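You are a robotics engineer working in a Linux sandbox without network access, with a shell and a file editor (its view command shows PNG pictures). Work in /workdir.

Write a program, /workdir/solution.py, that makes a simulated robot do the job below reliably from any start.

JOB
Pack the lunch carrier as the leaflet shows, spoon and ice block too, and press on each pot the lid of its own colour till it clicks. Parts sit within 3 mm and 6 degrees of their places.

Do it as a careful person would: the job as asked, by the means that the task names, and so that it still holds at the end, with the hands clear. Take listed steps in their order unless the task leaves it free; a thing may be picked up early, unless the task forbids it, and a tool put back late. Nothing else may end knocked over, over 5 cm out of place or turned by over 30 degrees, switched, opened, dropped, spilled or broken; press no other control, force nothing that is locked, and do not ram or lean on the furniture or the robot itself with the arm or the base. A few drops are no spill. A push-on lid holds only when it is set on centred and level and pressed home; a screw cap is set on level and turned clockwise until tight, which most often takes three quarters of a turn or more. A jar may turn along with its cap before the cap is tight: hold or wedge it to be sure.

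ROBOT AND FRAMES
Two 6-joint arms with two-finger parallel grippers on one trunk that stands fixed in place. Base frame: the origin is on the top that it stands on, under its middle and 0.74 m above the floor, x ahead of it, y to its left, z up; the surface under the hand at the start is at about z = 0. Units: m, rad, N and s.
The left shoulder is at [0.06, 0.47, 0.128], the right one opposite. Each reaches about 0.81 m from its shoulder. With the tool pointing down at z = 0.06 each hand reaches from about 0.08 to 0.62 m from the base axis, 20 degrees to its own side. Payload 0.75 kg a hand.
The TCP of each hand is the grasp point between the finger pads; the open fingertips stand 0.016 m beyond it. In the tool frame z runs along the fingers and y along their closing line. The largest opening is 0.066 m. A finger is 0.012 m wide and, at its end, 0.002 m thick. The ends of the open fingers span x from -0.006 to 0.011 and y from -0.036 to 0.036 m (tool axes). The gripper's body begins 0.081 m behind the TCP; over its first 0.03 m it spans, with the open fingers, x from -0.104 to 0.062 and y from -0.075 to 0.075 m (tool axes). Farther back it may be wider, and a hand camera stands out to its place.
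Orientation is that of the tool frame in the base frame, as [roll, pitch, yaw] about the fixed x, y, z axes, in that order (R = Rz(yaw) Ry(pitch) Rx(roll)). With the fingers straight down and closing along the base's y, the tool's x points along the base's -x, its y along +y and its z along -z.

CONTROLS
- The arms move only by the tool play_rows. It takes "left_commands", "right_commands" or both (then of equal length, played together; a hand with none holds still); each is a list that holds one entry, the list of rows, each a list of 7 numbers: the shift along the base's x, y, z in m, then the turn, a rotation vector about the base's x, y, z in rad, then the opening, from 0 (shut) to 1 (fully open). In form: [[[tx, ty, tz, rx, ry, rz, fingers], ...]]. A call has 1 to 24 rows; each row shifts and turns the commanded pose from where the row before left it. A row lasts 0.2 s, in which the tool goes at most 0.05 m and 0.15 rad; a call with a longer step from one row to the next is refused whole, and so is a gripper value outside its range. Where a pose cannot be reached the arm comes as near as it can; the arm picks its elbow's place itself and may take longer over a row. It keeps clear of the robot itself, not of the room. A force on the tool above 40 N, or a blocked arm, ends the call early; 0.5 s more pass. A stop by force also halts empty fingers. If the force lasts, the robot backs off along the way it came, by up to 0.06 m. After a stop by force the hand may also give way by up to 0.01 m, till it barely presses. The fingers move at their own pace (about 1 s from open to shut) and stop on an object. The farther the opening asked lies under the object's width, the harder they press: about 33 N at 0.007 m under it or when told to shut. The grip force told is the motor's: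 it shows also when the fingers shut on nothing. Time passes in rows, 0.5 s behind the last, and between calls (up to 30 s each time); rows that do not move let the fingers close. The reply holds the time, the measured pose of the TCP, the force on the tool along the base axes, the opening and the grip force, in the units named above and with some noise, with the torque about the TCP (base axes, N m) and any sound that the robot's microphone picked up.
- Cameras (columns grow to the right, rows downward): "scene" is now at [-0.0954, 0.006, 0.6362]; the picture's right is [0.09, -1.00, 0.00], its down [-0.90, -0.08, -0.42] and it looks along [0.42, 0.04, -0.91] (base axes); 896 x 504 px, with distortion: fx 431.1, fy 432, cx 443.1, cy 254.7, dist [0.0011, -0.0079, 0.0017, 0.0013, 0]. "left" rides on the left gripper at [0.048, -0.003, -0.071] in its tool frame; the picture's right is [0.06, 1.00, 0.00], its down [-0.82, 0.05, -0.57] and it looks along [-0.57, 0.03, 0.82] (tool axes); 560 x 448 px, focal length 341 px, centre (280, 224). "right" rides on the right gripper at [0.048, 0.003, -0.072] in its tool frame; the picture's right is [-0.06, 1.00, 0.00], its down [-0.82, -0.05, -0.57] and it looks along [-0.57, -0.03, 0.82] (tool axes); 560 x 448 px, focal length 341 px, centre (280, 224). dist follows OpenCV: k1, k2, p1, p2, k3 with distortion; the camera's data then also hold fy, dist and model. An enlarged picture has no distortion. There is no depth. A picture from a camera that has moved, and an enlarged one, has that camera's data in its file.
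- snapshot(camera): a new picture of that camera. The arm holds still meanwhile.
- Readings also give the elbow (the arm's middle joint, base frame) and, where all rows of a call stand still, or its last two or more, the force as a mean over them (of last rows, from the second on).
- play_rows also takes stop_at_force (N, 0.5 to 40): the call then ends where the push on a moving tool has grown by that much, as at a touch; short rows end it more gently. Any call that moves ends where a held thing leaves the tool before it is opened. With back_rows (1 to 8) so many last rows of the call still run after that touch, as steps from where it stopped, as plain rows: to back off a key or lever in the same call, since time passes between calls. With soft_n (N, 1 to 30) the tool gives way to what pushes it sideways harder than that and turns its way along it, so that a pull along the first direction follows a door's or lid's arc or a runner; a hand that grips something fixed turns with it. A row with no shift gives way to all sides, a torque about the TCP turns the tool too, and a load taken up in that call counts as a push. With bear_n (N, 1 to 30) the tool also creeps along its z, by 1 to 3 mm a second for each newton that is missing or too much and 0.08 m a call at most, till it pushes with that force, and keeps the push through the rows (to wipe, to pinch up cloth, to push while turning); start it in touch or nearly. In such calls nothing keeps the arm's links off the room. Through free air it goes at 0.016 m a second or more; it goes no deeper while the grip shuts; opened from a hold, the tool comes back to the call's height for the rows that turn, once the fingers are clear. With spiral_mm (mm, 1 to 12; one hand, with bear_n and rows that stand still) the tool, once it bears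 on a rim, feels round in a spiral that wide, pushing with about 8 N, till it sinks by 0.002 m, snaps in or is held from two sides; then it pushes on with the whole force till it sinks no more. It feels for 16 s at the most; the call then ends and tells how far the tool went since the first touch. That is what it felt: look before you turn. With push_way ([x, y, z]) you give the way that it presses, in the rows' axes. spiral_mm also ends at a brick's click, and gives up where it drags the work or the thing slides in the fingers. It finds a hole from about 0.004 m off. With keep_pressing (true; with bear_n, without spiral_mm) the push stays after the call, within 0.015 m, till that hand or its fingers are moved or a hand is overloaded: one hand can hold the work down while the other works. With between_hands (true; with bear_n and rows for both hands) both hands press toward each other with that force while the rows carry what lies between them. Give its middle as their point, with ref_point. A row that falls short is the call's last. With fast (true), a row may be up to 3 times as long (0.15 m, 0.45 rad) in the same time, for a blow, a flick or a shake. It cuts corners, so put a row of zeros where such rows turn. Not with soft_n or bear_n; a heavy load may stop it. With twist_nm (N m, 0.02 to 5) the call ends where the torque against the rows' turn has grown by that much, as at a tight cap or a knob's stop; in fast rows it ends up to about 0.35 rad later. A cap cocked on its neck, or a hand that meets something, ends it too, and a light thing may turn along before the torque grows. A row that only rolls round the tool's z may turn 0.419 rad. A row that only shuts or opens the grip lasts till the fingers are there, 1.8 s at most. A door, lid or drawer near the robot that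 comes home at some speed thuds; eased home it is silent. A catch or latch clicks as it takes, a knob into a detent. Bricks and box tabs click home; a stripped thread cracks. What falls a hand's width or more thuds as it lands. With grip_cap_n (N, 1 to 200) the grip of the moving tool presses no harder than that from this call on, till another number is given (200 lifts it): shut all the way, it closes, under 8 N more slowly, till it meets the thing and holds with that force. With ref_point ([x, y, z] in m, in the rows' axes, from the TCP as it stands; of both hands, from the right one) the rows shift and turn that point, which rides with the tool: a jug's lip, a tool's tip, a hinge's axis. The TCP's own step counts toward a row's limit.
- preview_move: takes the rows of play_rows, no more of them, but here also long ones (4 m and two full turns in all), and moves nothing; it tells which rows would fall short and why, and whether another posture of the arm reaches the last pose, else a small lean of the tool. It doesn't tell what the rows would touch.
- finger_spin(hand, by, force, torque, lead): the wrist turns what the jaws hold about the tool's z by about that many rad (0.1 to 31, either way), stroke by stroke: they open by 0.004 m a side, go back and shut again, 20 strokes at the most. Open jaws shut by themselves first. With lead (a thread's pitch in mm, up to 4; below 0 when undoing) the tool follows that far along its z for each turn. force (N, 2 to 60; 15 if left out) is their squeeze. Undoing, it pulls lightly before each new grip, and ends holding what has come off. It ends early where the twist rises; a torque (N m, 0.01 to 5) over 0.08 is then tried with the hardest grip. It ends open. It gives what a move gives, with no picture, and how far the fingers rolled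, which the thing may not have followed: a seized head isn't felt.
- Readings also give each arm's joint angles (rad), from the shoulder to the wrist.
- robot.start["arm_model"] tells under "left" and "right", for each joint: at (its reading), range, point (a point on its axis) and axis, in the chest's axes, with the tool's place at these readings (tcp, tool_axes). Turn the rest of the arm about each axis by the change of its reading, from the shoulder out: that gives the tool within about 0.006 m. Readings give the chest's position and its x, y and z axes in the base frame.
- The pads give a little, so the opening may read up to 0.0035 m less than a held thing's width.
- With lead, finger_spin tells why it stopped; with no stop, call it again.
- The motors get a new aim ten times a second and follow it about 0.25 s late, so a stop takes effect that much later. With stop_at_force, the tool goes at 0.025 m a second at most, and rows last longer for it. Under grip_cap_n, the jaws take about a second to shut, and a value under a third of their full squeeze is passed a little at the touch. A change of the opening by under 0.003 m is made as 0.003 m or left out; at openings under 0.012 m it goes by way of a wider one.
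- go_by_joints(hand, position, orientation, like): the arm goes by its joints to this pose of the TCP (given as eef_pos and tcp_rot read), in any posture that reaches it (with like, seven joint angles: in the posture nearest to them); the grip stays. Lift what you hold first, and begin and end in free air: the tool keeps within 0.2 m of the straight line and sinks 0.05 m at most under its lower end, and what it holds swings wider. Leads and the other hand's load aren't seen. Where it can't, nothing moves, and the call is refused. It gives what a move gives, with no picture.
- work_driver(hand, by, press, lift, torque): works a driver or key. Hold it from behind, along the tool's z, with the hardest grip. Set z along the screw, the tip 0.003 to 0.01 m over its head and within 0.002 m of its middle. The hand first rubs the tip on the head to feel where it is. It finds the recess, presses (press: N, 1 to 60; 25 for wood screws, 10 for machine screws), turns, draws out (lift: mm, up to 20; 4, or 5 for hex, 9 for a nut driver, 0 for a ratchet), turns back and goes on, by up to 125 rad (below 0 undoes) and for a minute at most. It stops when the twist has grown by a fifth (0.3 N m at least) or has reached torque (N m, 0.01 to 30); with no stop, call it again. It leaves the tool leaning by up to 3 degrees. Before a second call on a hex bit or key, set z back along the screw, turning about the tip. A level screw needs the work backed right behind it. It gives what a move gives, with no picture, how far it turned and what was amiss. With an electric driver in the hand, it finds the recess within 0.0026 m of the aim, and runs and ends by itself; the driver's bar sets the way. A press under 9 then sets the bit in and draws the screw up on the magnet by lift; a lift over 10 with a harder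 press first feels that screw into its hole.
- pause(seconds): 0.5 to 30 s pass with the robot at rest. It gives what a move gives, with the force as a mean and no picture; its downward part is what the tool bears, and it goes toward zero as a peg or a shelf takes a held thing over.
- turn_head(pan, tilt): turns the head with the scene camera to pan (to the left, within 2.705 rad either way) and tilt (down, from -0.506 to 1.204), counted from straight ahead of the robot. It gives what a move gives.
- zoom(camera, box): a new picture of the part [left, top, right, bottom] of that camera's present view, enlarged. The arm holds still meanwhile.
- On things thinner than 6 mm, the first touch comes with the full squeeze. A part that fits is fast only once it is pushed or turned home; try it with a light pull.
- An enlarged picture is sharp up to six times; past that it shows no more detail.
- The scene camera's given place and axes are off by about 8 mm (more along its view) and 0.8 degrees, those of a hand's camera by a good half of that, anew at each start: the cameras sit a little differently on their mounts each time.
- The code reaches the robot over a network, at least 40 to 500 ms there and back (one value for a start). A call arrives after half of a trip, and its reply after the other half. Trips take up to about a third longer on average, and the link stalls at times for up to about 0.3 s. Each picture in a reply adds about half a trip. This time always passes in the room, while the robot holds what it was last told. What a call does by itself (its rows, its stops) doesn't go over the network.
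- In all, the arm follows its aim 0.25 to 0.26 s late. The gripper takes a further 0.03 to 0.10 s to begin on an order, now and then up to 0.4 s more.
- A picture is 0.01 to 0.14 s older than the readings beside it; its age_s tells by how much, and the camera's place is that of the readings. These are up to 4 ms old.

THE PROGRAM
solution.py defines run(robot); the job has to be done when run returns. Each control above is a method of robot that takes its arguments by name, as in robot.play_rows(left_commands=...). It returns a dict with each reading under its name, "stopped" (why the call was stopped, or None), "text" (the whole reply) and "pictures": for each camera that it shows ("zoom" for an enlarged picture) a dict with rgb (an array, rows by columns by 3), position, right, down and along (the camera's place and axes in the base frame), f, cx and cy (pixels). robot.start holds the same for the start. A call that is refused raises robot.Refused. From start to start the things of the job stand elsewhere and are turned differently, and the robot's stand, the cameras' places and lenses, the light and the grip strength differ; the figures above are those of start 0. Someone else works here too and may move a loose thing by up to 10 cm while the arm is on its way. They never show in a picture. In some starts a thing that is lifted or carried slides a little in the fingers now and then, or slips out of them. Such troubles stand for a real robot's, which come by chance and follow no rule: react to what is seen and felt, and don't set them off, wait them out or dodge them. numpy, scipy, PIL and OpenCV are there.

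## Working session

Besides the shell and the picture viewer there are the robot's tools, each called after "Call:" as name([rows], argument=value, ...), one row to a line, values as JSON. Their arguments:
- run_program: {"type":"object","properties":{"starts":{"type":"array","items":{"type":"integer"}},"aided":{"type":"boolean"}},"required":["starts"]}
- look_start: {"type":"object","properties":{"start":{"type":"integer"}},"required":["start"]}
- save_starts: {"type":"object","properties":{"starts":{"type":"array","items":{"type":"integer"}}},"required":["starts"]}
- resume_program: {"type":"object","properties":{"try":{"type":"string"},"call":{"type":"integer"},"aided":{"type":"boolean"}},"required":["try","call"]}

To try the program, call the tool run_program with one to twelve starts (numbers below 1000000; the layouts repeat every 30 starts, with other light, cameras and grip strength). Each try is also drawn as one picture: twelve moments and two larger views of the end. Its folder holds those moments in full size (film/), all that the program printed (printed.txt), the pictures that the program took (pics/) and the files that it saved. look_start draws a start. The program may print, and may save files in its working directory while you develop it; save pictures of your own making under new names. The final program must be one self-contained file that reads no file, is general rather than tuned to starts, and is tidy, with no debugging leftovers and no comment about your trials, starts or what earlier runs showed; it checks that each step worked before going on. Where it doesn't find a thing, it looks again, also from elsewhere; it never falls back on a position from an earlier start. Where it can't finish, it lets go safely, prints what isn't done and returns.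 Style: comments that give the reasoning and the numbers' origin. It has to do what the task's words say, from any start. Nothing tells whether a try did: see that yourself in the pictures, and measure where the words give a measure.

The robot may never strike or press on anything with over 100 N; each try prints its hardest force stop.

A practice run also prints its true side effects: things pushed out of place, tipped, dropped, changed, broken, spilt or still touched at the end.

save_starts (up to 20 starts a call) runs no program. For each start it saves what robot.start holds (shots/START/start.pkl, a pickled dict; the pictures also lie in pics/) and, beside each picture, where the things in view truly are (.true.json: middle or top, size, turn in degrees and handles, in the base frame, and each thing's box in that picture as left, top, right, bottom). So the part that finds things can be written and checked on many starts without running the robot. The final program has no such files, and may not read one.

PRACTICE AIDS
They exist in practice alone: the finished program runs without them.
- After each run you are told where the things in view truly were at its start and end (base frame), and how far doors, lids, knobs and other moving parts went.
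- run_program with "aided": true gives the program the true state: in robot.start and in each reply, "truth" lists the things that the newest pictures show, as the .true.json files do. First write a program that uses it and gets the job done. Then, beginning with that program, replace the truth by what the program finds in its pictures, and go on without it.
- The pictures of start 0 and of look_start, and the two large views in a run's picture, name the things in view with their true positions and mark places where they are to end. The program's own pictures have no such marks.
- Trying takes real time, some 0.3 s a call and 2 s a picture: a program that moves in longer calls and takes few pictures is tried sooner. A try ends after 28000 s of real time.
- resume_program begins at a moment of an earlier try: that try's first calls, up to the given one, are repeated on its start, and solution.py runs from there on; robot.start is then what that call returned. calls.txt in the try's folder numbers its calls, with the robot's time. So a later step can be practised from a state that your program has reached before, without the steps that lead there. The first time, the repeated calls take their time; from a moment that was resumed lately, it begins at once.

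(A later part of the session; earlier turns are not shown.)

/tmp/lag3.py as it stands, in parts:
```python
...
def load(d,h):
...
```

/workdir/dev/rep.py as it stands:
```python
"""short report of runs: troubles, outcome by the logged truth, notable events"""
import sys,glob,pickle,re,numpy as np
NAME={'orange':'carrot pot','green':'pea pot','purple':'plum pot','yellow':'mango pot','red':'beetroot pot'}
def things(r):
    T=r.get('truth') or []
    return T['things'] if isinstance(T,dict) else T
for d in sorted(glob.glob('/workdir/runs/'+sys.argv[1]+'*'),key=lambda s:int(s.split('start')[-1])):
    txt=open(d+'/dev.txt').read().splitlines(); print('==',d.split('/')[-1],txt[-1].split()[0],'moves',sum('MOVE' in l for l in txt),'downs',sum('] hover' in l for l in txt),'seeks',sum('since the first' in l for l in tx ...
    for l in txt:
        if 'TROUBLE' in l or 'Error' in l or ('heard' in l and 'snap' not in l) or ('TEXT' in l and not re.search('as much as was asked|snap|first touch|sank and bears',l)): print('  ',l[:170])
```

Call:
run_program(starts=[23,24,25,26,27,28,29,30,31,32], aided=true)

```text
start 23: the program ran to its end; ended at 654 s after 368 calls; force stops 0; side effects: none; picture: runs/020_start23/film.png
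truly, at the start (base frame, m): lunch carrier middle [0.325, -0.108, 0.014], turned -90.0 degrees; carrot pot middle [0.092, 0.241, 0.022], turned 39.0 degrees; pea pot middle [0.223, 0.27, 0.022], turned -133.0 degrees; plum pot middle [0.103, -0.173, 0.022], turned 157.0 degrees; mango pot middle [0.265, 0.096, 0.022], turned -137.0 degrees; beetroot pot middle [0.432, 0.068, 0.022], turned -102.0 degrees; ice block middle [0.303, 0.194, 0.032], turned 49.0 degrees; feeding spoon middle [0.474, -0.512, 0.006], turned 170.0 degrees; orange pot lid middle [0.242, -0.346, 0.007], turned -180.0 degrees; green pot lid middle [0.145, -0.062, 0.007], turned 37.0 degrees; purple pot lid middle [0.081, -0.285, 0.007], turned -178.0 degrees; yellow pot lid middle [0.214, -0.474, 0.007], turned 136.0 degrees; red pot lid middle [0.326, -0.394, 0.007], turned 28.0 degrees; leaflet middle [0.602, -0.079, 0.133], turned -93.0 degrees
truly, at the end (base frame, m): lunch carrier middle [0.325, -0.108, 0.014], turned -90.0 degrees; carrot pot middle [0.387, -0.027, 0.032], turned 180.0 degrees; pea pot middle [0.387, -0.108, 0.032], turned -179.0 degrees; plum pot middle [0.388, -0.188, 0.032], turned 90.0 degrees; mango pot middle [0.306, -0.027, 0.032], turned -180.0 degrees; beetroot pot middle [0.306, -0.108, 0.032], turned 180.0 degrees; ice block middle [0.306, -0.189, 0.042], turned -90.0 degrees; feeding spoon middle [0.242, -0.102, 0.024], turned -90.0 degrees; orange pot lid middle [0.387, -0.027, 0.052], turned -90.0 degrees; green pot lid middle [0.387, -0.108, 0.052], turned 91.0 degrees; purple pot lid middle [0.388, -0.188, 0.052], turned 90.0 degrees; yellow pot lid middle [0.306, -0.027, 0.052], turned 0.0 degrees; red pot lid middle [0.306, -0.108, 0.052], turned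 90.0 degrees
The carrier is packed.
real 613 cpu 47 pics 93

start 24: the program ran to its end; ended at 677 s after 408 calls; force stops 0; side effects: none; picture: runs/020_start24/film.png
truly, at the start (base frame, m): lunch carrier middle [0.352, -0.004, 0.014], turned -91.0 degrees; carrot pot middle [0.21, 0.331, 0.022], turned -109.0 degrees; pea pot middle [0.305, 0.293, 0.022], turned -52.0 degrees; plum pot middle [0.408, 0.224, 0.022], turned -77.0 degrees; mango pot middle [0.417, 0.345, 0.022], turned -147.0 degrees; beetroot pot middle [0.32, 0.174, 0.022], turned -147.0 degrees; ice block middle [0.184, 0.142, 0.032], turned 111.0 degrees; feeding spoon middle [0.446, -0.348, 0.006], turned 64.0 degrees; orange pot lid middle [0.342, -0.409, 0.007], turned 114.0 degrees; green pot lid middle [0.105, -0.099, 0.007], turned 60.0 degrees; purple pot lid middle [0.294, -0.279, 0.007], turned -111.0 degrees; yellow pot lid middle [0.135, -0.332, 0.007], turned -44.0 degrees; red pot lid middle [0.419, -0.212, 0.007], turned -75.0 degrees; leaflet middle [0.595, 0.017, 0.133], turned -94.0 degrees
truly, at the end (base frame, m): lunch carrier middle [0.354, -0.004, 0.014], turned -91.0 degrees; carrot pot middle [0.417, 0.076, 0.032], turned 179.0 degrees; pea pot middle [0.416, -0.004, 0.032], turned 89.0 degrees; plum pot middle [0.415, -0.085, 0.032], turned -91.0 degrees; mango pot middle [0.337, 0.077, 0.032], turned 179.0 degrees; beetroot pot middle [0.334, -0.005, 0.032], turned 179.0 degrees; ice block middle [0.334, -0.085, 0.042], turned -91.0 degrees; feeding spoon middle [0.27, 0.001, 0.024], turned -91.0 degrees; orange pot lid middle [0.417, 0.076, 0.052], turned 179.0 degrees; green pot lid middle [0.416, -0.004, 0.052], turned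 89.0 degrees; purple pot lid middle [0.415, -0.085, 0.052], turned -91.0 degrees; yellow pot lid middle [0.337, 0.077, 0.052], turned 179.0 degrees; red pot lid middle [0.334, -0.005, 0.052], turned -91.0 degrees
the purple pot has moved
The carrier is packed.
real 631 cpu 32 pics 94

start 25: the program ran to its end; ended at 668 s after 365 calls; force stops 0; side effects: none; picture: runs/020_start25/film.png
truly, at the start (base frame, m): lunch carrier middle [0.345, 0.055, 0.014], turned 85.0 degrees; carrot pot middle [0.455, 0.383, 0.022], turned 112.0 degrees; pea pot middle [0.177, 0.361, 0.022], turned 48.0 degrees; plum pot middle [0.046, 0.149, 0.022], turned 28.0 degrees; mango pot middle [0.162, 0.139, 0.022], turned 143.0 degrees; beetroot pot middle [0.407, 0.287, 0.022], turned 4.0 degrees; ice block middle [0.29, 0.31, 0.032], turned 147.0 degrees; feeding spoon middle [0.413, -0.298, 0.006], turned -25.0 degrees; orange pot lid middle [0.286, -0.32, 0.007], turned -168.0 degrees; green pot lid middle [0.154, -0.01, 0.007], turned 139.0 degrees; purple pot lid middle [0.117, -0.327, 0.007], turned -13.0 degrees; yellow pot lid middle [0.231, -0.232, 0.007], turned 3.0 degrees; red pot lid middle [0.403, -0.175, 0.007], turned 79.0 degrees; leaflet middle [0.574, 0.049, 0.133], turned -89.0 degrees
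truly, at the end (base frame, m): lunch carrier middle [0.345, 0.055, 0.014], turned 86.0 degrees; carrot pot middle [0.278, -0.02, 0.032], turned -4.0 degrees; pea pot middle [0.285, 0.059, 0.032], turned -4.0 degrees; plum pot middle [0.289, 0.139, 0.032], turned -4.0 degrees; mango pot middle [0.358, -0.025, 0.032], turned -94.0 degrees; beetroot pot middle [0.363, 0.053, 0.032], turned -4.0 degrees; ice block middle [0.369, 0.135, 0.042], turned 86.0 degrees; feeding spoon middle [0.427, 0.043, 0.024], turned 86.0 degrees; orange pot lid middle [0.278, -0.02, 0.052], turned -94.0 degrees; green pot lid middle [0.285, 0.059, 0.052], turned 86.0 degrees; purple pot lid middle [0.289, 0.139, 0.052], turned 176.0 degrees; yellow pot lid middle [0.358, -0.025, 0.052], turned -4.0 degrees; red pot lid middle [0.363, 0.053, 0.052], turned 86.0 degrees
the pink spoon has moved
The carrier is packed.
real 618 cpu 48 pics 87

start 26: the program ran to its end; ended at 588 s after 357 calls; force stops 0; side effects: none; picture: runs/020_start26/film.png
truly, at the start (base frame, m): lunch carrier middle [0.241, 0.046, 0.014], turned 167.0 degrees; carrot pot middle [0.267, 0.4, 0.022], turned 156.0 degrees; pea pot middle [0.41, 0.246, 0.022], turned 84.0 degrees; plum pot middle [0.231, 0.314, 0.022], turned 122.0 degrees; mango pot middle [0.314, 0.244, 0.022], turned 151.0 degrees; beetroot pot middle [0.121, 0.334, 0.022], turned -110.0 degrees; ice block middle [0.463, 0.399, 0.032], turned -157.0 degrees; feeding spoon middle [0.395, -0.433, 0.006], turned 174.0 degrees; orange pot lid middle [0.375, -0.349, 0.007], turned -175.0 degrees; green pot lid middle [0.553, -0.247, 0.007], turned -2.0 degrees; purple pot lid middle [0.312, -0.262, 0.007], turned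 20.0 degrees; yellow pot lid middle [0.201, -0.311, 0.007], turned -59.0 degrees; red pot lid middle [0.357, -0.142, 0.007], turned 69.0 degrees; leaflet middle [0.588, 0.124, 0.133], turned -97.0 degrees
truly, at the end (base frame, m): lunch carrier middle [0.241, 0.047, 0.014], turned 167.0 degrees; carrot pot middle [0.305, -0.031, 0.032], turned -13.0 degrees; pea pot middle [0.227, -0.012, 0.032], turned -13.0 degrees; plum pot middle [0.149, 0.007, 0.032], turned 77.0 degrees; mango pot middle [0.323, 0.047, 0.032], turned 167.0 degrees; beetroot pot middle [0.244, 0.065, 0.032], turned -103.0 degrees; ice block middle [0.167, 0.085, 0.042], turned 167.0 degrees; feeding spoon middle [0.265, 0.127, 0.024], turned 167.0 degrees; orange pot lid middle [0.305, -0.031, 0.052], turned -103.0 degrees; green pot lid middle [0.227, -0.012, 0.052], turned 77.0 degrees; purple pot lid middle [0.149, 0.007, 0.052], turned 77.0 degrees; yellow pot lid middle [0.323, 0.047, 0.052], turned 77.0 degrees; red pot lid middle [0.244, 0.065, 0.052], turned 77.0 degrees
The carrier is packed.
real 553 cpu 31 pics 85

start 27: the program ran to its end; ended at 635 s after 374 calls; force stops 0; side effects: none; picture: runs/020_start27/film.png
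truly, at the start (base frame, m): lunch carrier middle [0.306, 0.1, 0.014], turned -90.0 degrees; carrot pot middle [0.077, 0.115, 0.022], turned -106.0 degrees; pea pot middle [0.568, 0.347, 0.022], turned 124.0 degrees; plum pot middle [0.295, 0.325, 0.022], turned -56.0 degrees; mango pot middle [0.475, 0.317, 0.022], turned -1.0 degrees; beetroot pot middle [0.081, 0.243, 0.022], turned 43.0 degrees; ice block middle [0.474, 0.133, 0.032], turned -108.0 degrees; feeding spoon middle [0.54, -0.255, 0.006], turned -170.0 degrees; orange pot lid middle [0.186, -0.089, 0.007], turned -171.0 degrees; green pot lid middle [0.157, 0.074, 0.007], turned 101.0 degrees; purple pot lid middle [0.45, -0.161, 0.007], turned 98.0 degrees; yellow pot lid middle [0.293, -0.223, 0.007], turned -175.0 degrees; red pot lid middle [0.319, -0.141, 0.007], turned -72.0 degrees; leaflet middle [0.611, 0.046, 0.133], turned -91.0 degrees
truly, at the end (base frame, m): lunch carrier middle [0.306, 0.1, 0.014], turned -90.0 degrees; carrot pot middle [0.368, 0.179, 0.032], turned -90.0 degrees; pea pot middle [0.367, 0.101, 0.032], turned -90.0 degrees; plum pot middle [0.368, 0.021, 0.032], turned -90.0 degrees; mango pot middle [0.287, 0.18, 0.032], turned -90.0 degrees; beetroot pot middle [0.286, 0.099, 0.032], turned 0.0 degrees; ice block middle [0.287, 0.019, 0.042], turned -89.0 degrees; feeding spoon middle [0.223, 0.106, 0.024], turned -90.0 degrees; orange pot lid middle [0.368, 0.179, 0.052], turned -90.0 degrees; green pot lid middle [0.367, 0.101, 0.052], turned 0.0 degrees; purple pot lid middle [0.368, 0.021, 0.052], turned 90.0 degrees; yellow pot lid middle [0.287, 0.18, 0.052], turned -90.0 degrees; red pot lid middle [0.286, 0.099, 0.052], turned 180.0 degrees
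stopped in row 9 (left hand): the held thing left the tool; the commanded pose is now the measured one
the yellow lid is not where it was
The carrier is packed.
real 585 cpu 39 pics 92

start 28: the program ran to its end; ended at 631 s after 362 calls; force stops 0; side effects: none; picture: runs/020_start28/film.png
truly, at the start (base frame, m): lunch carrier middle [0.198, 0.018, 0.014], turned 5.0 degrees; carrot pot middle [0.37, 0.465, 0.022], turned -115.0 degrees; pea pot middle [0.091, 0.221, 0.022], turned -35.0 degrees; plum pot middle [0.208, 0.226, 0.022], turned -53.0 degrees; mango pot middle [0.305, 0.262, 0.022], turned 36.0 degrees; beetroot pot middle [0.412, 0.162, 0.022], turned -94.0 degrees; ice block middle [0.339, 0.172, 0.032], turned 138.0 degrees; feeding spoon middle [0.432, -0.351, 0.006], turned 5.0 degrees; orange pot lid middle [0.081, -0.188, 0.007], turned 22.0 degrees; green pot lid middle [0.398, -0.236, 0.007], turned 55.0 degrees; purple pot lid middle [0.189, -0.143, 0.007], turned 94.0 degrees; yellow pot lid middle [0.258, -0.235, 0.007], turned -31.0 degrees; red pot lid middle [0.239, -0.375, 0.007], turned 93.0 degrees; leaflet middle [0.58, -0.023, 0.133], turned -91.0 degrees
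truly, at the end (base frame, m): lunch carrier middle [0.198, 0.019, 0.014], turned 5.0 degrees; carrot pot middle [0.113, 0.073, 0.032], turned -175.0 degrees; pea pot middle [0.193, 0.08, 0.032], turned 5.0 degrees; plum pot middle [0.272, 0.086, 0.032], turned -85.0 degrees; mango pot middle [0.12, -0.007, 0.032], turned 5.0 degrees; beetroot pot middle [0.2, 0.0, 0.032], turned -175.0 degrees; ice block middle [0.279, 0.008, 0.042], turned -175.0 degrees; feeding spoon middle [0.198, -0.063, 0.024], turned 5.0 degrees; orange pot lid middle [0.113, 0.073, 0.052], turned 5.0 degrees; green pot lid middle [0.193, 0.08, 0.052], turned 95.0 degrees; purple pot lid middle [0.272, 0.086, 0.052], turned 95.0 degrees; yellow pot lid middle [0.12, -0.007, 0.052], turned 5.0 degrees; red pot lid middle [0.2, 0.0, 0.052], turned -175.0 degrees
The carrier is packed.
real 586 cpu 19 pics 86

start 29: the program ran to its end; ended at 630 s after 383 calls; force stops 0; side effects: none; picture: runs/020_start29/film.png
truly, at the start (base frame, m): lunch carrier middle [0.313, 0.144, 0.014], turned -100.0 degrees; carrot pot middle [0.333, 0.442, 0.022], turned -49.0 degrees; pea pot middle [0.227, 0.457, 0.022], turned -16.0 degrees; plum pot middle [0.025, 0.312, 0.022], turned 152.0 degrees; mango pot middle [0.078, 0.219, 0.022], turned 31.0 degrees; beetroot pot middle [0.181, 0.332, 0.022], turned -9.0 degrees; ice block middle [0.374, 0.538, 0.032], turned 147.0 degrees; feeding spoon middle [0.498, -0.277, 0.006], turned -66.0 degrees; orange pot lid middle [0.293, -0.227, 0.007], turned 121.0 degrees; green pot lid middle [0.13, 0.017, 0.007], turned 153.0 degrees; purple pot lid middle [0.126, -0.153, 0.007], turned 80.0 degrees; yellow pot lid middle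 [0.089, -0.248, 0.007], turned -154.0 degrees; red pot lid middle [0.277, -0.128, 0.007], turned -56.0 degrees; leaflet middle [0.612, 0.07, 0.133], turned -90.0 degrees
truly, at the end (base frame, m): lunch carrier middle [0.313, 0.143, 0.014], turned -100.0 degrees; carrot pot middle [0.387, 0.21, 0.032], turned -10.0 degrees; pea pot middle [0.373, 0.131, 0.032], turned -100.0 degrees; plum pot middle [0.361, 0.054, 0.032], turned 170.0 degrees; mango pot middle [0.308, 0.225, 0.032], turned 80.0 degrees; beetroot pot middle [0.295, 0.145, 0.032], turned -10.0 degrees; ice block middle [0.28, 0.067, 0.042], turned 81.0 degrees; feeding spoon middle [0.233, 0.162, 0.024], turned -100.0 degrees; orange pot lid middle [0.387, 0.21, 0.052], turned -100.0 degrees; green pot lid middle [0.373, 0.131, 0.052], turned -100.0 degrees; purple pot lid middle [0.361, 0.054, 0.052], turned 80.0 degrees; yellow pot lid middle [0.308, 0.225, 0.052], turned -100.0 degrees; red pot lid middle [0.295, 0.145, 0.052], turned -100.0 degrees
the green pot has moved
stopped in row 9 (left hand): the held thing left the tool; the commanded pose is now the measured one
The carrier is packed.
real 591 cpu 34 pics 97

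start 30: the program ran to its end; ended at 621 s after 378 calls; force stops 0; side effects: none; picture: runs/020_start30/film.png
truly, at the start (base frame, m): lunch carrier middle [0.333, -0.012, 0.014], turned -80.0 degrees; carrot pot middle [0.284, 0.211, 0.022], turned -68.0 degrees; pea pot middle [0.131, 0.332, 0.022], turned 23.0 degrees; plum pot middle [0.108, 0.01, 0.022], turned 127.0 degrees; mango pot middle [0.389, 0.23, 0.022], turned -128.0 degrees; beetroot pot middle [0.209, 0.413, 0.022], turned -162.0 degrees; ice block middle [0.16, 0.128, 0.032], turned -45.0 degrees; feeding spoon middle [0.522, -0.383, 0.006], turned -111.0 degrees; orange pot lid middle [0.229, -0.22, 0.007], turned 150.0 degrees; green pot lid middle [0.416, -0.209, 0.007], turned 123.0 degrees; purple pot lid middle [0.052, -0.146, 0.007], turned -45.0 degrees; yellow pot lid middle [0.321, -0.266, 0.007], turned 82.0 degrees; red pot lid middle [0.176, -0.329, 0.007], turned 77.0 degrees; leaflet middle [0.582, -0.066, 0.133], turned -90.0 degrees
truly, at the end (base frame, m): lunch carrier middle [0.333, -0.011, 0.014], turned -80.0 degrees; carrot pot middle [0.379, 0.078, 0.032], turned -80.0 degrees; pea pot middle [0.394, 0.0, 0.032], turned -170.0 degrees; plum pot middle [0.406, -0.081, 0.032], turned 100.0 degrees; mango pot middle [0.3, 0.065, 0.032], turned -170.0 degrees; beetroot pot middle [0.314, -0.014, 0.032], turned 10.0 degrees; ice block middle [0.327, -0.093, 0.042], turned 99.0 degrees; feeding spoon middle [0.249, -0.019, 0.024], turned -80.0 degrees; orange pot lid middle [0.379, 0.078, 0.052], turned -170.0 degrees; green pot lid middle [0.394, 0.0, 0.052], turned 100.0 degrees; purple pot lid middle [0.406, -0.081, 0.052], turned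 -80.0 degrees; yellow pot lid middle [0.3, 0.065, 0.052], turned 99.0 degrees; red pot lid middle [0.314, -0.014, 0.052], turned 10.0 degrees
stopped in row 11 (left hand): the held thing left the tool; the commanded pose is now the measured one
The carrier is packed.
real 580 cpu 27 pics 89

start 31: the program ran to its end; ended at 702 s after 412 calls; force stops 0; side effects: none; picture: runs/020_start31/film.png
truly, at the start (base frame, m): lunch carrier middle [0.352, -0.116, 0.014], turned -99.0 degrees; carrot pot middle [0.102, -0.049, 0.022], turned -108.0 degrees; pea pot middle [0.328, 0.194, 0.022], turned 123.0 degrees; plum pot middle [0.31, 0.278, 0.022], turned 163.0 degrees; mango pot middle [0.427, 0.104, 0.022], turned -102.0 degrees; beetroot pot middle [0.496, 0.193, 0.022], turned 73.0 degrees; ice block middle [0.131, 0.027, 0.032], turned -179.0 degrees; feeding spoon middle [0.427, -0.444, 0.006], turned 65.0 degrees; orange pot lid middle [0.091, -0.317, 0.007], turned -43.0 degrees; green pot lid middle [0.138, -0.202, 0.007], turned -156.0 degrees; purple pot lid middle [0.21, -0.478, 0.007], turned -108.0 degrees; yellow pot lid middle [0.313, -0.329, 0.007], turned 27.0 degrees; red pot lid middle [0.415, -0.321, 0.007], turned -109.0 degrees; leaflet middle [0.599, -0.118, 0.133], turned -87.0 degrees
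truly, at the end (base frame, m): lunch carrier middle [0.353, -0.115, 0.014], turned -99.0 degrees; carrot pot middle [0.424, -0.045, 0.032], turned -98.0 degrees; pea pot middle [0.414, -0.124, 0.032], turned 81.0 degrees; plum pot middle [0.4, -0.204, 0.032], turned -8.0 degrees; mango pot middle [0.346, -0.034, 0.032], turned 81.0 degrees; beetroot pot middle [0.335, -0.111, 0.032], turned -9.0 degrees; ice block middle [0.322, -0.192, 0.042], turned 81.0 degrees; feeding spoon middle [0.271, -0.096, 0.024], turned -98.0 degrees; orange pot lid middle [0.424, -0.045, 0.052], turned 82.0 degrees; green pot lid middle [0.414, -0.124, 0.052], turned 171.0 degrees; purple pot lid middle [0.4, -0.204, 0.052], turned -98.0 degrees; yellow pot lid middle [0.346, -0.034, 0.052], turned 81.0 degrees; red pot lid middle [0.335, -0.111, 0.052], turned -9.0 degrees
The carrier is packed.
real 663 cpu 39 pics 97

start 32: the program ran to its end; ended at 684 s after 400 calls; force stops 0; side effects: none; picture: runs/020_start32/film.png
truly, at the start (base frame, m): lunch carrier middle [0.304, 0.052, 0.014], turned -99.0 degrees; carrot pot middle [0.302, 0.351, 0.022], turned -116.0 degrees; pea pot middle [0.112, 0.039, 0.022], turned -16.0 degrees; plum pot middle [0.119, 0.272, 0.022], turned 113.0 degrees; mango pot middle [0.391, 0.468, 0.022], turned 32.0 degrees; beetroot pot middle [0.316, 0.258, 0.022], turned 53.0 degrees; ice block middle [0.231, 0.44, 0.032], turned -145.0 degrees; feeding spoon middle [0.261, -0.304, 0.006], turned 36.0 degrees; orange pot lid middle [0.253, -0.149, 0.007], turned -14.0 degrees; green pot lid middle [0.116, 0.134, 0.007], turned -102.0 degrees; purple pot lid middle [0.419, -0.226, 0.007], turned -52.0 degrees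; yellow pot lid middle [0.066, -0.297, 0.007], turned -111.0 degrees; red pot lid middle [0.108, -0.124, 0.007], turned -61.0 degrees
truly, at the end (base frame, m): lunch carrier middle [0.305, 0.053, 0.014], turned -99.0 degrees; carrot pot middle [0.377, 0.122, 0.032], turned -99.0 degrees; pea pot middle [0.364, 0.044, 0.032], turned -9.0 degrees; plum pot middle [0.351, -0.037, 0.032], turned -99.0 degrees; mango pot middle [0.298, 0.134, 0.032], turned -99.0 degrees; beetroot pot middle [0.286, 0.056, 0.032], turned -10.0 degrees; ice block middle [0.272, -0.023, 0.042], turned 81.0 degrees; feeding spoon middle [0.223, 0.071, 0.024], turned -99.0 degrees; orange pot lid middle [0.377, 0.122, 0.052], turned 81.0 degrees; green pot lid middle [0.364, 0.044, 0.052], turned -99.0 degrees; purple pot lid middle [0.351, -0.037, 0.052], turned 81.0 degrees; yellow pot lid middle [0.298, 0.134, 0.052], turned 81.0 degrees; red pot lid middle [0.286, 0.056, 0.052], turned -10.0 degrees
stopped in row 8 (right hand): the held thing left the tool; the commanded pose is now the measured one
The carrier is packed.
real 645 cpu 45 pics 95
```

```bash
cd /workdir; python dev/rep.py 020 | cut -c1-130 | grep -v TEXT; cat /tmp/t_plan.out | tail -8 | cut -c1-200; ls shots | head -40 | tr '\n' ' '; ls start0 start0/pics; python - <<'E'
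import json,glob
f=glob.glob('/workdir/shots/0/pics/*scene*.true.json')[0]; d=json.load(open(f)); print(d.keys() if isinstance(d,dict) else d[0]); 
for t in (d['things'] if isinstance(d,dict) else d):
    if 'spoon' in t['name'] or 'carrier' in t['name']: print(t)
print({k:v for k,v in d.items() if k!='things'} if isinstance(d,dict) else '')
E
```

```text
== 020_start23 [368] moves 14 downs 12 seeks 0 snaps 5
== 020_start24 [408] moves 15 downs 13 seeks 0 snaps 5
   [86] TROUBLE the purple pot has moved
== 020_start25 [365] moves 14 downs 13 seeks 1 snaps 5
   [290] TROUBLE the pink spoon has moved
== 020_start26 [357] moves 13 downs 12 seeks 0 snaps 5
== 020_start27 [374] moves 15 downs 12 seeks 0 snaps 5
   [21] TROUBLE stopped in row 9 (left hand): the held thing left the tool; the commanded pose is now the measured one
   [234] TROUBLE the yellow lid is not where it was
== 020_start28 [362] moves 12 downs 13 seeks 1 snaps 5
== 020_start29 [383] moves 16 downs 12 seeks 0 snaps 5
   [34] TROUBLE the green pot has moved
   [43] TROUBLE stopped in row 9 (left hand): the held thing left the tool; the commanded pose is now the measured one
== 020_start30 [378] moves 14 downs 12 seeks 0 snaps 5
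   [19] TROUBLE stopped in row 11 (left hand): the held thing left the tool; the commanded pose is now the measured one
== 020_start31 [412] moves 15 downs 13 seeks 0 snaps 5
== 020_start32 [400] moves 15 downs 12 seeks 0 snaps 5
   [283] TROUBLE stopped in row 8 (right hand): the held thing left the tool; the commanded pose is now the measured one
23 23s  grep:l0R=0.0 redp:l22=1.7 blui:l0R=0.0
24 16s  purp:l0R=0.0 oral:r0R=0.0
25 15s  purl:r22=1.8 pins:r0R=0.0
26 19s  redp:l22=2.4 pins:r0R=0.1
27 14s  yell:r0R=0.0
28 2s 
29 13s  oral:r0R=0.0 yell:r0R=0.0 pins:r15=1.6
28 Counter({0: 242, 8: 81, 15: 39, 22: 26})
0 1 10 11 12 13 14 15 16 17 18 19 2 20 21 22 23 24 25 26 27 28 29 3 30 31 32 33 34 35 36 37 38 39 4 5 6 7 8 9 start0:
pics

start0/pics:
000_left.json
000_left.png
000_right.json
000_right.png
000_scene.json
000_scene.png
dict_keys(['time_s', 'things'])
{'name': 'lunch carrier', 'centre': [0.333, -0.012, 0.014], 'size': [0.25, 0.204, 0.027], 'yaw': -80.0, 'tilt': 0, 'foot_top_z': [0.0, 0.027], 'box': [408, 126, 563, 236]}
{'name': 'feeding spoon', 'centre': [0.522, -0.383, 0.006], 'size': [0.142, 0.024, 0.012], 'yaw': -111.0, 'tilt': 0, 'foot_top_z': [0.0, 0.012], 'box': [649, 94, 726, 126]}
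{'time_s': 0.0}
```

```bash
cd /workdir; ls; wc -l src/*.py; cat /tmp/t_plan.out | tail -40
```

```text
dev
pics
runs
shots
solution.py
src
start0
  153 src/p0_geom.py
  141 src/p1_shapes.py
  218 src/p2_vision.py
   83 src/p3_belief.py
  170 src/p4_find.py
  247 src/p5_plan.py
  134 src/p6_arm.py
  630 src/p7_job.py
 1776 total
0 1s  oral:r22=1.8
1 22s  grep:l0R=0.0 purp:l0R=0.0 redp:l0R=0.0
2 7s  oral:r0R=0.0 yell:r22=1.8 pins:r15=2.0
3 16s  grep:l0R=0.0 blui:l0R=0.0
4 8s  pins:r8=2.1
5 1s  purp:l22=1.8
6 11s  pins:r22=2.5
7 13s  yelp:l22=1.7 pins:r0R=0.0
8 8s  oral:r0R=0.0
9 2s 
10 19s  grep:l0R=0.0 purp:l0R=0.0 redp:l22=1.6 blui:l0R=0.0
11 13s  purp:l0R=0.0 oral:r0R=0.0
12 12s  purl:r22=1.5 pins:r0R=0.1
13 8s  pins:r15=4.2 blui:r22=1.6
14 1s  purp:l22=1.8
15 1s  oral:r22=1.9
16 12s  purp:l22=1.6 oral:r0R=0.0
17 2s 
18 7s  oral:r0R=0.0
19 1s 
20 9s  redp:l15=1.5 blui:l15R=0.6
21 16s  purp:l0R=0.0 oral:r22=1.5 blui:l0R=0.0
22 2s 
23 23s  grep:l0R=0.0 redp:l22=1.7 blui:l0R=0.0
24 16s  purp:l0R=0.0 oral:r0R=0.0
25 15s  purl:r22=1.8 pins:r0R=0.0
26 19s  redp:l22=2.4 pins:r0R=0.1
27 14s  yell:r0R=0.0
28 2s 
29 13s  oral:r0R=0.0 yell:r0R=0.0 pins:r15=1.6
28 Counter({0: 242, 8: 81, 15: 39, 22: 26})
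```

```bash
cd /workdir; cat dev/build.py; cat src/p0_geom.py src/p1_shapes.py
```

```text
import glob,sys
def build(dev=True,out='/workdir/solution.py',tail=None):
    src=''.join(open(f).read() for f in sorted(glob.glob('/workdir/src/p*.py')))
    if not dev: src=''.join(l for l in src.splitlines(True) if '#DEV' not in l)
    if dev: src+='\n\n'+open('/workdir/dev/devtail.py').read()
    if tail: src+='\n\n'+open(tail).read()
    open(out,'w').write(src.rstrip('\n')+'\n')
if __name__=='__main__':
    build('final' not in sys.argv,tail=next((a for a in sys.argv[1:] if a.endswith('.py')),None))
    build(False,'/workdir/dev/sol.py')
"""Pack the lunch carrier as its leaflet shows: pots, their lids, the spoon and the ice block.

The arms' readings are off by millimetres and degrees, while a pot has about 1 mm of play in its
well. So everything is measured in pictures: outlines of known shapes are fitted to the edges seen.
The fits to the carrier and to the fingers also feed a Kalman filter that learns each arm's errors.
Units are m, rad and N. A pose is a 4 x 4 matrix, in the base frame unless its name says otherwise.
"""
from collections import namedtuple
from copy import copy
from itertools import product

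import cv2
import numpy as np


class Trouble(Exception):
    """A step did not work out; it may be tried again after a fresh look."""


class Amiss(Trouble):
    """A part is not where the plan has it, but it has just been measured: only the plan must change."""


# ---------------------------------------------------------------- poses

def pose(R=np.eye(3), p=(0, 0, 0)):
    T = np.eye(4)
    T[:3, :3], T[:3, 3] = R, p
    return T


def inv(T):
    return pose(T[:3, :3].T, -T[:3, :3].T @ T[:3, 3])


def apply(T, points):
    return np.asarray(points) @ T[:3, :3].T + T[:3, 3]


def rx(a):
    c, s = np.cos(a), np.sin(a)
    return np.array([[1, 0, 0], [0, c, -s], [0, s, c]])


def ry(a):
    c, s = np.cos(a), np.sin(a)
    return np.array([[c, 0, s], [0, 1, 0], [-s, 0, c]])


def rz(a):
    c, s = np.cos(a), np.sin(a)
    return np.array([[c, -s, 0], [s, c, 0], [0, 0, 1]])


def flat(x, y, yaw=0.0, z=0.0):
    """Pose of something that stands level."""
    return pose(rz(yaw), (x, y, z))


def raised(T, dz):
    return flat(0, 0, 0, dz) @ T


def yaw_of(T):
    return np.arctan2(T[1, 0], T[0, 0])


def lean_of(T):
    return np.arccos(np.clip(T[2, 2], -1, 1))


def wrap(a, period=2 * np.pi):
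    return (a + period / 2) % period - period / 2


def rotvec(R):
    axis = np.array([R[2, 1] - R[1, 2], R[0, 2] - R[2, 0], R[1, 0] - R[0, 1]]) / 2
    sine, cosine = np.linalg.norm(axis), (np.trace(R) - 1) / 2
    if sine > 1e-6:
        return axis * np.arctan2(sine, cosine) / sine
    return axis if cosine > 0 else cv2.Rodrigues(R.copy())[0].ravel()


def twist(x):
    """Pose from a shift and a rotation vector."""
    return pose(cv2.Rodrigues(np.array(x[3:], float))[0], x[:3])


def untwist(T):
    return np.r_[T[:3, 3], rotvec(T[:3, :3])]


def spread(shift, turn):
    """Covariance of a twist from standard deviations (one for all axes, or one per axis)."""
    return np.diag(np.r_[np.ones(3) * shift, np.ones(3) * turn] ** 2)


# ---------------------------------------------------------------- the arms' kinematics

# Link lengths and joint ranges are those of robot.start["arm_model"]. The six angles used here
# are waist, shoulder, elbow, forearm roll, wrist pitch and spin.
SIDE = {'left': 1, 'right': -1}
UPPER_ARM, ELBOW_BEND, FOREARM, WRIST_TO_TCP = np.hypot(0.3, 0.06), np.arctan2(0.06, 0.3), 0.3, 0.1997
JOINT_LOW = np.array([-3.05, -1.81, 0.2, -3.05, 0.0, -3.05])    # the elbow is straight at 0.2
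JOINT_HIGH = np.array([3.05, 1.22, 3.10, 3.05, 2.19, 3.05])
TOOL_DOWN = np.diag([-1.0, 1.0, -1.0])
FINGERTIP = np.array([0.0035, 0.0, 0.0165])     # middle of the fingers' ends, tool frame
FULL_OPENING = 0.066
# Nominal camera poses in the tool frame; the true ones are learnt from the fingers' outlines.
HAND_CAMERA = {'left': twist([0.0476, -0.0028, -0.0713, -0.4902, -0.4619, 1.4595]),
               'right': twist([0.0474, 0.0028, -0.0718, -0.4692, -0.4980, 1.5745])}


def shoulder(hand):
    return np.array([0.06, 0.47 * SIDE[hand], 0.128])


def links(hand, q):
    """Elbow, wrist and tool pose at these joint angles."""
    waist = rz(q[0])
    elbow = shoulder(hand) + waist @ ry(q[1] + ELBOW_BEND)[:, 2] * UPPER_ARM
    forearm = waist @ ry(q[1] + q[2])
    wrist = elbow + forearm[:, 2] * FOREARM
    R = forearm @ rz(q[3]) @ ry(q[4]) @ rz(q[5])
    return elbow, wrist, pose(R, wrist + R[:, 2] * WRIST_TO_TCP)


def forward(hand, q):
    return links(hand, q)[2]


def inverse(hand, T):
    """Joint angles, elbow up, for a tool pose; out of reach the elbow comes out straight."""
    d = T[:3, 3] - T[:3, 2] * WRIST_TO_TCP - shoulder(hand)
    span = np.linalg.norm(d)
    waist, slope = np.arctan2(d[1], d[0]), np.arctan2(np.hypot(d[0], d[1]), d[2])
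    above = np.arccos(min(1, (UPPER_ARM ** 2 + span ** 2 - FOREARM ** 2) / (2 * UPPER_ARM * span)))
    below = np.arccos(min(1, (FOREARM ** 2 + span ** 2 - UPPER_ARM ** 2) / (2 * FOREARM * span)))
    lift = slope - above - ELBOW_BEND
    W = (rz(waist) @ ry(slope + below)).T @ T[:3, :3]
    return np.array([waist, lift, slope + below - lift, np.arctan2(W[1, 2], W[0, 2]),
                     np.arccos(np.clip(W[2, 2], -1, 1)), np.arctan2(W[2, 1], -W[2, 0])])


def tool_pose(position, heading, tilt=0.0):
    """Tool pointing down, its camera looking toward heading, the fingertips tilted that way."""
    return pose(rz(heading) @ ry(-tilt) @ TOOL_DOWN, position)


def heading_of(T):
    return np.arctan2(-T[0, 1], T[1, 1])


# ---------------------------------------------------------------- shapes

# All sizes were measured by fitting these shapes to close-up pictures. A shape's origin is the
# middle of its underside. An outline is that of a convex set of points; its cue tells what changes
# across it, `seen` which of its points can be seen from where, and `solid` which solid it lies on.
# A faint one counts only where it is found.
Outline = namedtuple('Outline', 'points cue seen solid faint', defaults=(None, 0, False))
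Box = namedtuple('Box', 'pose half')
Shape = namedtuple('Shape', 'outlines solids')


def box(hx, hy, z0, z1, x=0.0, y=0.0):
    return Box(flat(x, y, 0, (z0 + z1) / 2), np.array([hx, hy, (z1 - z0) / 2]))


def placed(T, solids):
    return [Box(T @ b.pose, b.half) for b in solids]


def ring(hx, hy, z, radius=0.0, x=0.0, y=0.0):
    """Points round a level rectangle with rounded corners."""
    arc = np.linspace(0, np.pi / 2, 5 if radius else 1)
    return np.array([[x + sx * (hx - radius) + radius * np.cos(a), y + sy * (hy - radius) + radius * np.sin(a), z]
                     for k, (sx, sy) in enumerate(((1, 1), (-1, 1), (-1, -1), (1, -1)))
                     for a in arc + k * np.pi / 2])


def block(hx, hy, z0, z1, radius, top_edge, bottom_edge):
    """Points of a block with rounded corners and edges."""
    rings = []
    for a in np.linspace(0, np.pi / 2, 4):
        for edge, z in ((top_edge, z1 - top_edge * (1 - np.sin(a))), (bottom_edge, z0 + bottom_edge * (1 - np.sin(a)))):
            inset = edge * (1 - np.cos(a))
            rings.append(ring(hx - inset, hy - inset, z, max(radius - inset, 0)))
    return np.unique(np.vstack(rings), axis=0)


def through(points, eye, z, half):
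    """Whether the rays from the eye to the points pass through a square at height z."""
    crossing = eye + (points - eye) * ((z - eye[2]) / (points[:, 2] - eye[2]))[:, None]
    return (np.abs(crossing[:, :2]) < half).all(axis=1)


def pot_shape():
    """A clear pot shows full colour only in the food, seen through its mouth, and in its band."""
    food, mouth, band = 0.0363, 0.0439, 0.02516
    outlines = [Outline(block(0.02374, 0.02374, 0.02, food, 0.005, 0.0046, 0.0046), 'colour',
                        lambda X, eye: through(X, eye, mouth, 0.0241) & (X[:, 2] > 0.03)),
                Outline(ring(0.0243, 0.0243, mouth, 0.0062), 'colour', lambda X, eye: through(X, eye, food - 0.003, 0.0234))]
    for side in range(4):
        R = rz(side * np.pi / 2)
        face = np.array([[band, y, z] for y in (-band, band) for z in (0.01976, 0.0286)]) @ R.T
        outlines.append(Outline(face, 'colour', lambda X, eye, normal=R[:, 0]:
                                (eye - X) @ normal > 0.1 * np.linalg.norm(eye - X, axis=1), faint=True))
    return Shape(outlines, [box(0.025, 0.025, 0, 0.044)])


def finger_shape(width):
    """Both fingers as the hand's camera sees them, in the tool frame."""
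    finger = np.array([[0.0145, 0.0153, -0.014], [0.0085, 0.0002, 0.0176],
                       [-0.0015, -0.0001, 0.0168], [-0.0129, 0.0031, -0.014]]) + [0, width / 2, 0]
    return Shape([Outline(finger * [1, side, 1], 'finger', lambda X, eye: X[:, 2] > -0.0139) for side in (1, -1)], [])


# The carrier's x runs to the right and its y upward in the leaflet's view from above.
PLATE_TOP, RIM_TOP = 0.0105, 0.0258
WELLS = [(-0.08, 0.061), (0.0, 0.061), (0.08, 0.061), (-0.08, -0.019), (0.0, -0.019), (0.08, -0.019)]
ICE_WELL = 5
SPOON_SEAT = flat(0.0195, -0.083, 0, 0.0185)    # handle's middle in the two cradles, bowl toward -x


def carrier_shape(filled=()):
    outlines = [Outline(block(0.125, 0.102, 0, PLATE_TOP, 0.018, 0.0022, 0.0022), 'plate')]
    solids = [box(0.125, 0.102, 0, PLATE_TOP)]
    for k, (x, y) in enumerate(WELLS):
        hy = 0.017 if k == ICE_WELL else 0.03
        outlines.append(Outline(ring(0.03, hy, RIM_TOP, 0, x, y), 'rim', None, len(solids)))
        if k not in filled:
            # The foot of the chamfer shows as an edge only on walls that face the eye.
            def facing(X, eye, middle=np.array([x, y]), half=np.array([0.026, hy - 0.004])):
                outward = np.trunc((X[:, :2] - middle) / half * 1.001)
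                return ((eye - X)[:, :2] * outward).sum(axis=1) < 0.7 * (eye - X)[:, 2]
            outlines.append(Outline(ring(0.026, hy - 0.004, 0.0234, 0, x, y), 'hole', facing, len(solids)))
        solids.append(box(0.03, hy, PLATE_TOP, RIM_TOP, x, y))
    cradles = [box(0.004, 0.012, PLATE_TOP, 0.027, -0.012, -0.083), box(0.0113, 0.012, PLATE_TOP, 0.027, 0.0593, -0.083)]
    return Shape(outlines, solids + cradles)


SHAPES = {
    'pot': pot_shape(),
    'lid': Shape([Outline(block(0.0279, 0.0279, 0, 0.0134, 0.0009, 0.0019, 0.0001), 'colour')],
                 [box(0.028, 0.028, 0, 0.0134)]),
    'ice block': Shape([Outline(block(0.0248, 0.012, 0, 0.0596, 0.0027, 0.0024, 0.0024), 'colour')],
                       [box(0.025, 0.012, 0, 0.064)]),
    # The spoon's origin is under the middle of its handle; neck and bowl are white and lie toward -x.
    'spoon': Shape([Outline(block(0.045, 0.00705, 0, 0.012, 0.0037, 0.004, 0.004), 'colour')],
                   [box(0.045, 0.007, 0, 0.012), box(0.026, 0.012, 0, 0.012, -0.071)]),
}
SYMMETRY = {'pot': 4, 'lid': 4, 'ice block': 2, 'spoon': 1}
FACES = [np.eye(3), ry(np.pi / 2), ry(-np.pi / 2), rx(np.pi / 2), rx(-np.pi / 2), rx(np.pi)]
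RESTS = {'pot': (0, 3), 'lid': (0, 3, 5), 'ice block': (0, 1, 3), 'spoon': (0,)}      # faces that can be uppermost


def upright(T):
    return lean_of(T) < np.pi / 4


def resting(kind, T):
    """A frame under the middle of a part at pose T, its z along the part's most nearly vertical
    axis, given in the part's frame; and the part's half sizes along its axes."""
    body, R = SHAPES[kind].solids[0], max(FACES, key=lambda R: T[2, :3] @ R[:, 2])
    half = np.abs(R.T) @ body.half
    return body.pose @ pose(R, -half[2] * R[:, 2]), half


def corners(shape):
    """Points on the upper and lower face of a shape's solids."""
    grid = np.array(list(product((-1, -0.5, 0, 0.5, 1), (-1, 0, 1), (-1, 1))))
    return np.vstack([apply(b.pose, grid * b.half) for b in shape.solids])


CORNERS = {kind: corners(shape) for kind, shape in SHAPES.items()}


def heights(kind, T):
    return apply(T, CORNERS[kind])[:, 2]


# The leaflet is a 0.42 x 0.3 m board that leans back; its origin is the middle of its lower edge.
BOARD = pose(rx(np.radians(60.4)), (0, 0, 0.004))
LEAFLET = Shape([Outline(apply(BOARD, ring(0.21, 0.15, 0, 0, 0, 0.15)), 'plate', lambda X, eye: X[:, 2] < 0.08)],
                [Box(BOARD @ flat(0, 0.15, 0, -0.005), np.array([0.21, 0.15, 0.005])), box(0.21, 0.085, 0, 0.02, 0, 0.11)])
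# Where its view from above shows the five pots, on the board, in the order of WELLS.
PLAN = [(0.1218, 0.0858), (0.1508, 0.0858), (0.1799, 0.0858), (0.1218, 0.0566), (0.1508, 0.0566)]

# Hue and the half-width of its range (degrees), wide enough for the cameras' colour casts.
HUES = {'red': (1, 10), 'orange': (26, 10), 'yellow': (51, 11), 'green': (98, 24),
        'purple': (276, 30), 'blue': (207, 18), 'pink': (343, 13)}
POT_COLOURS = ('red', 'orange', 'yellow', 'green', 'purple')
```

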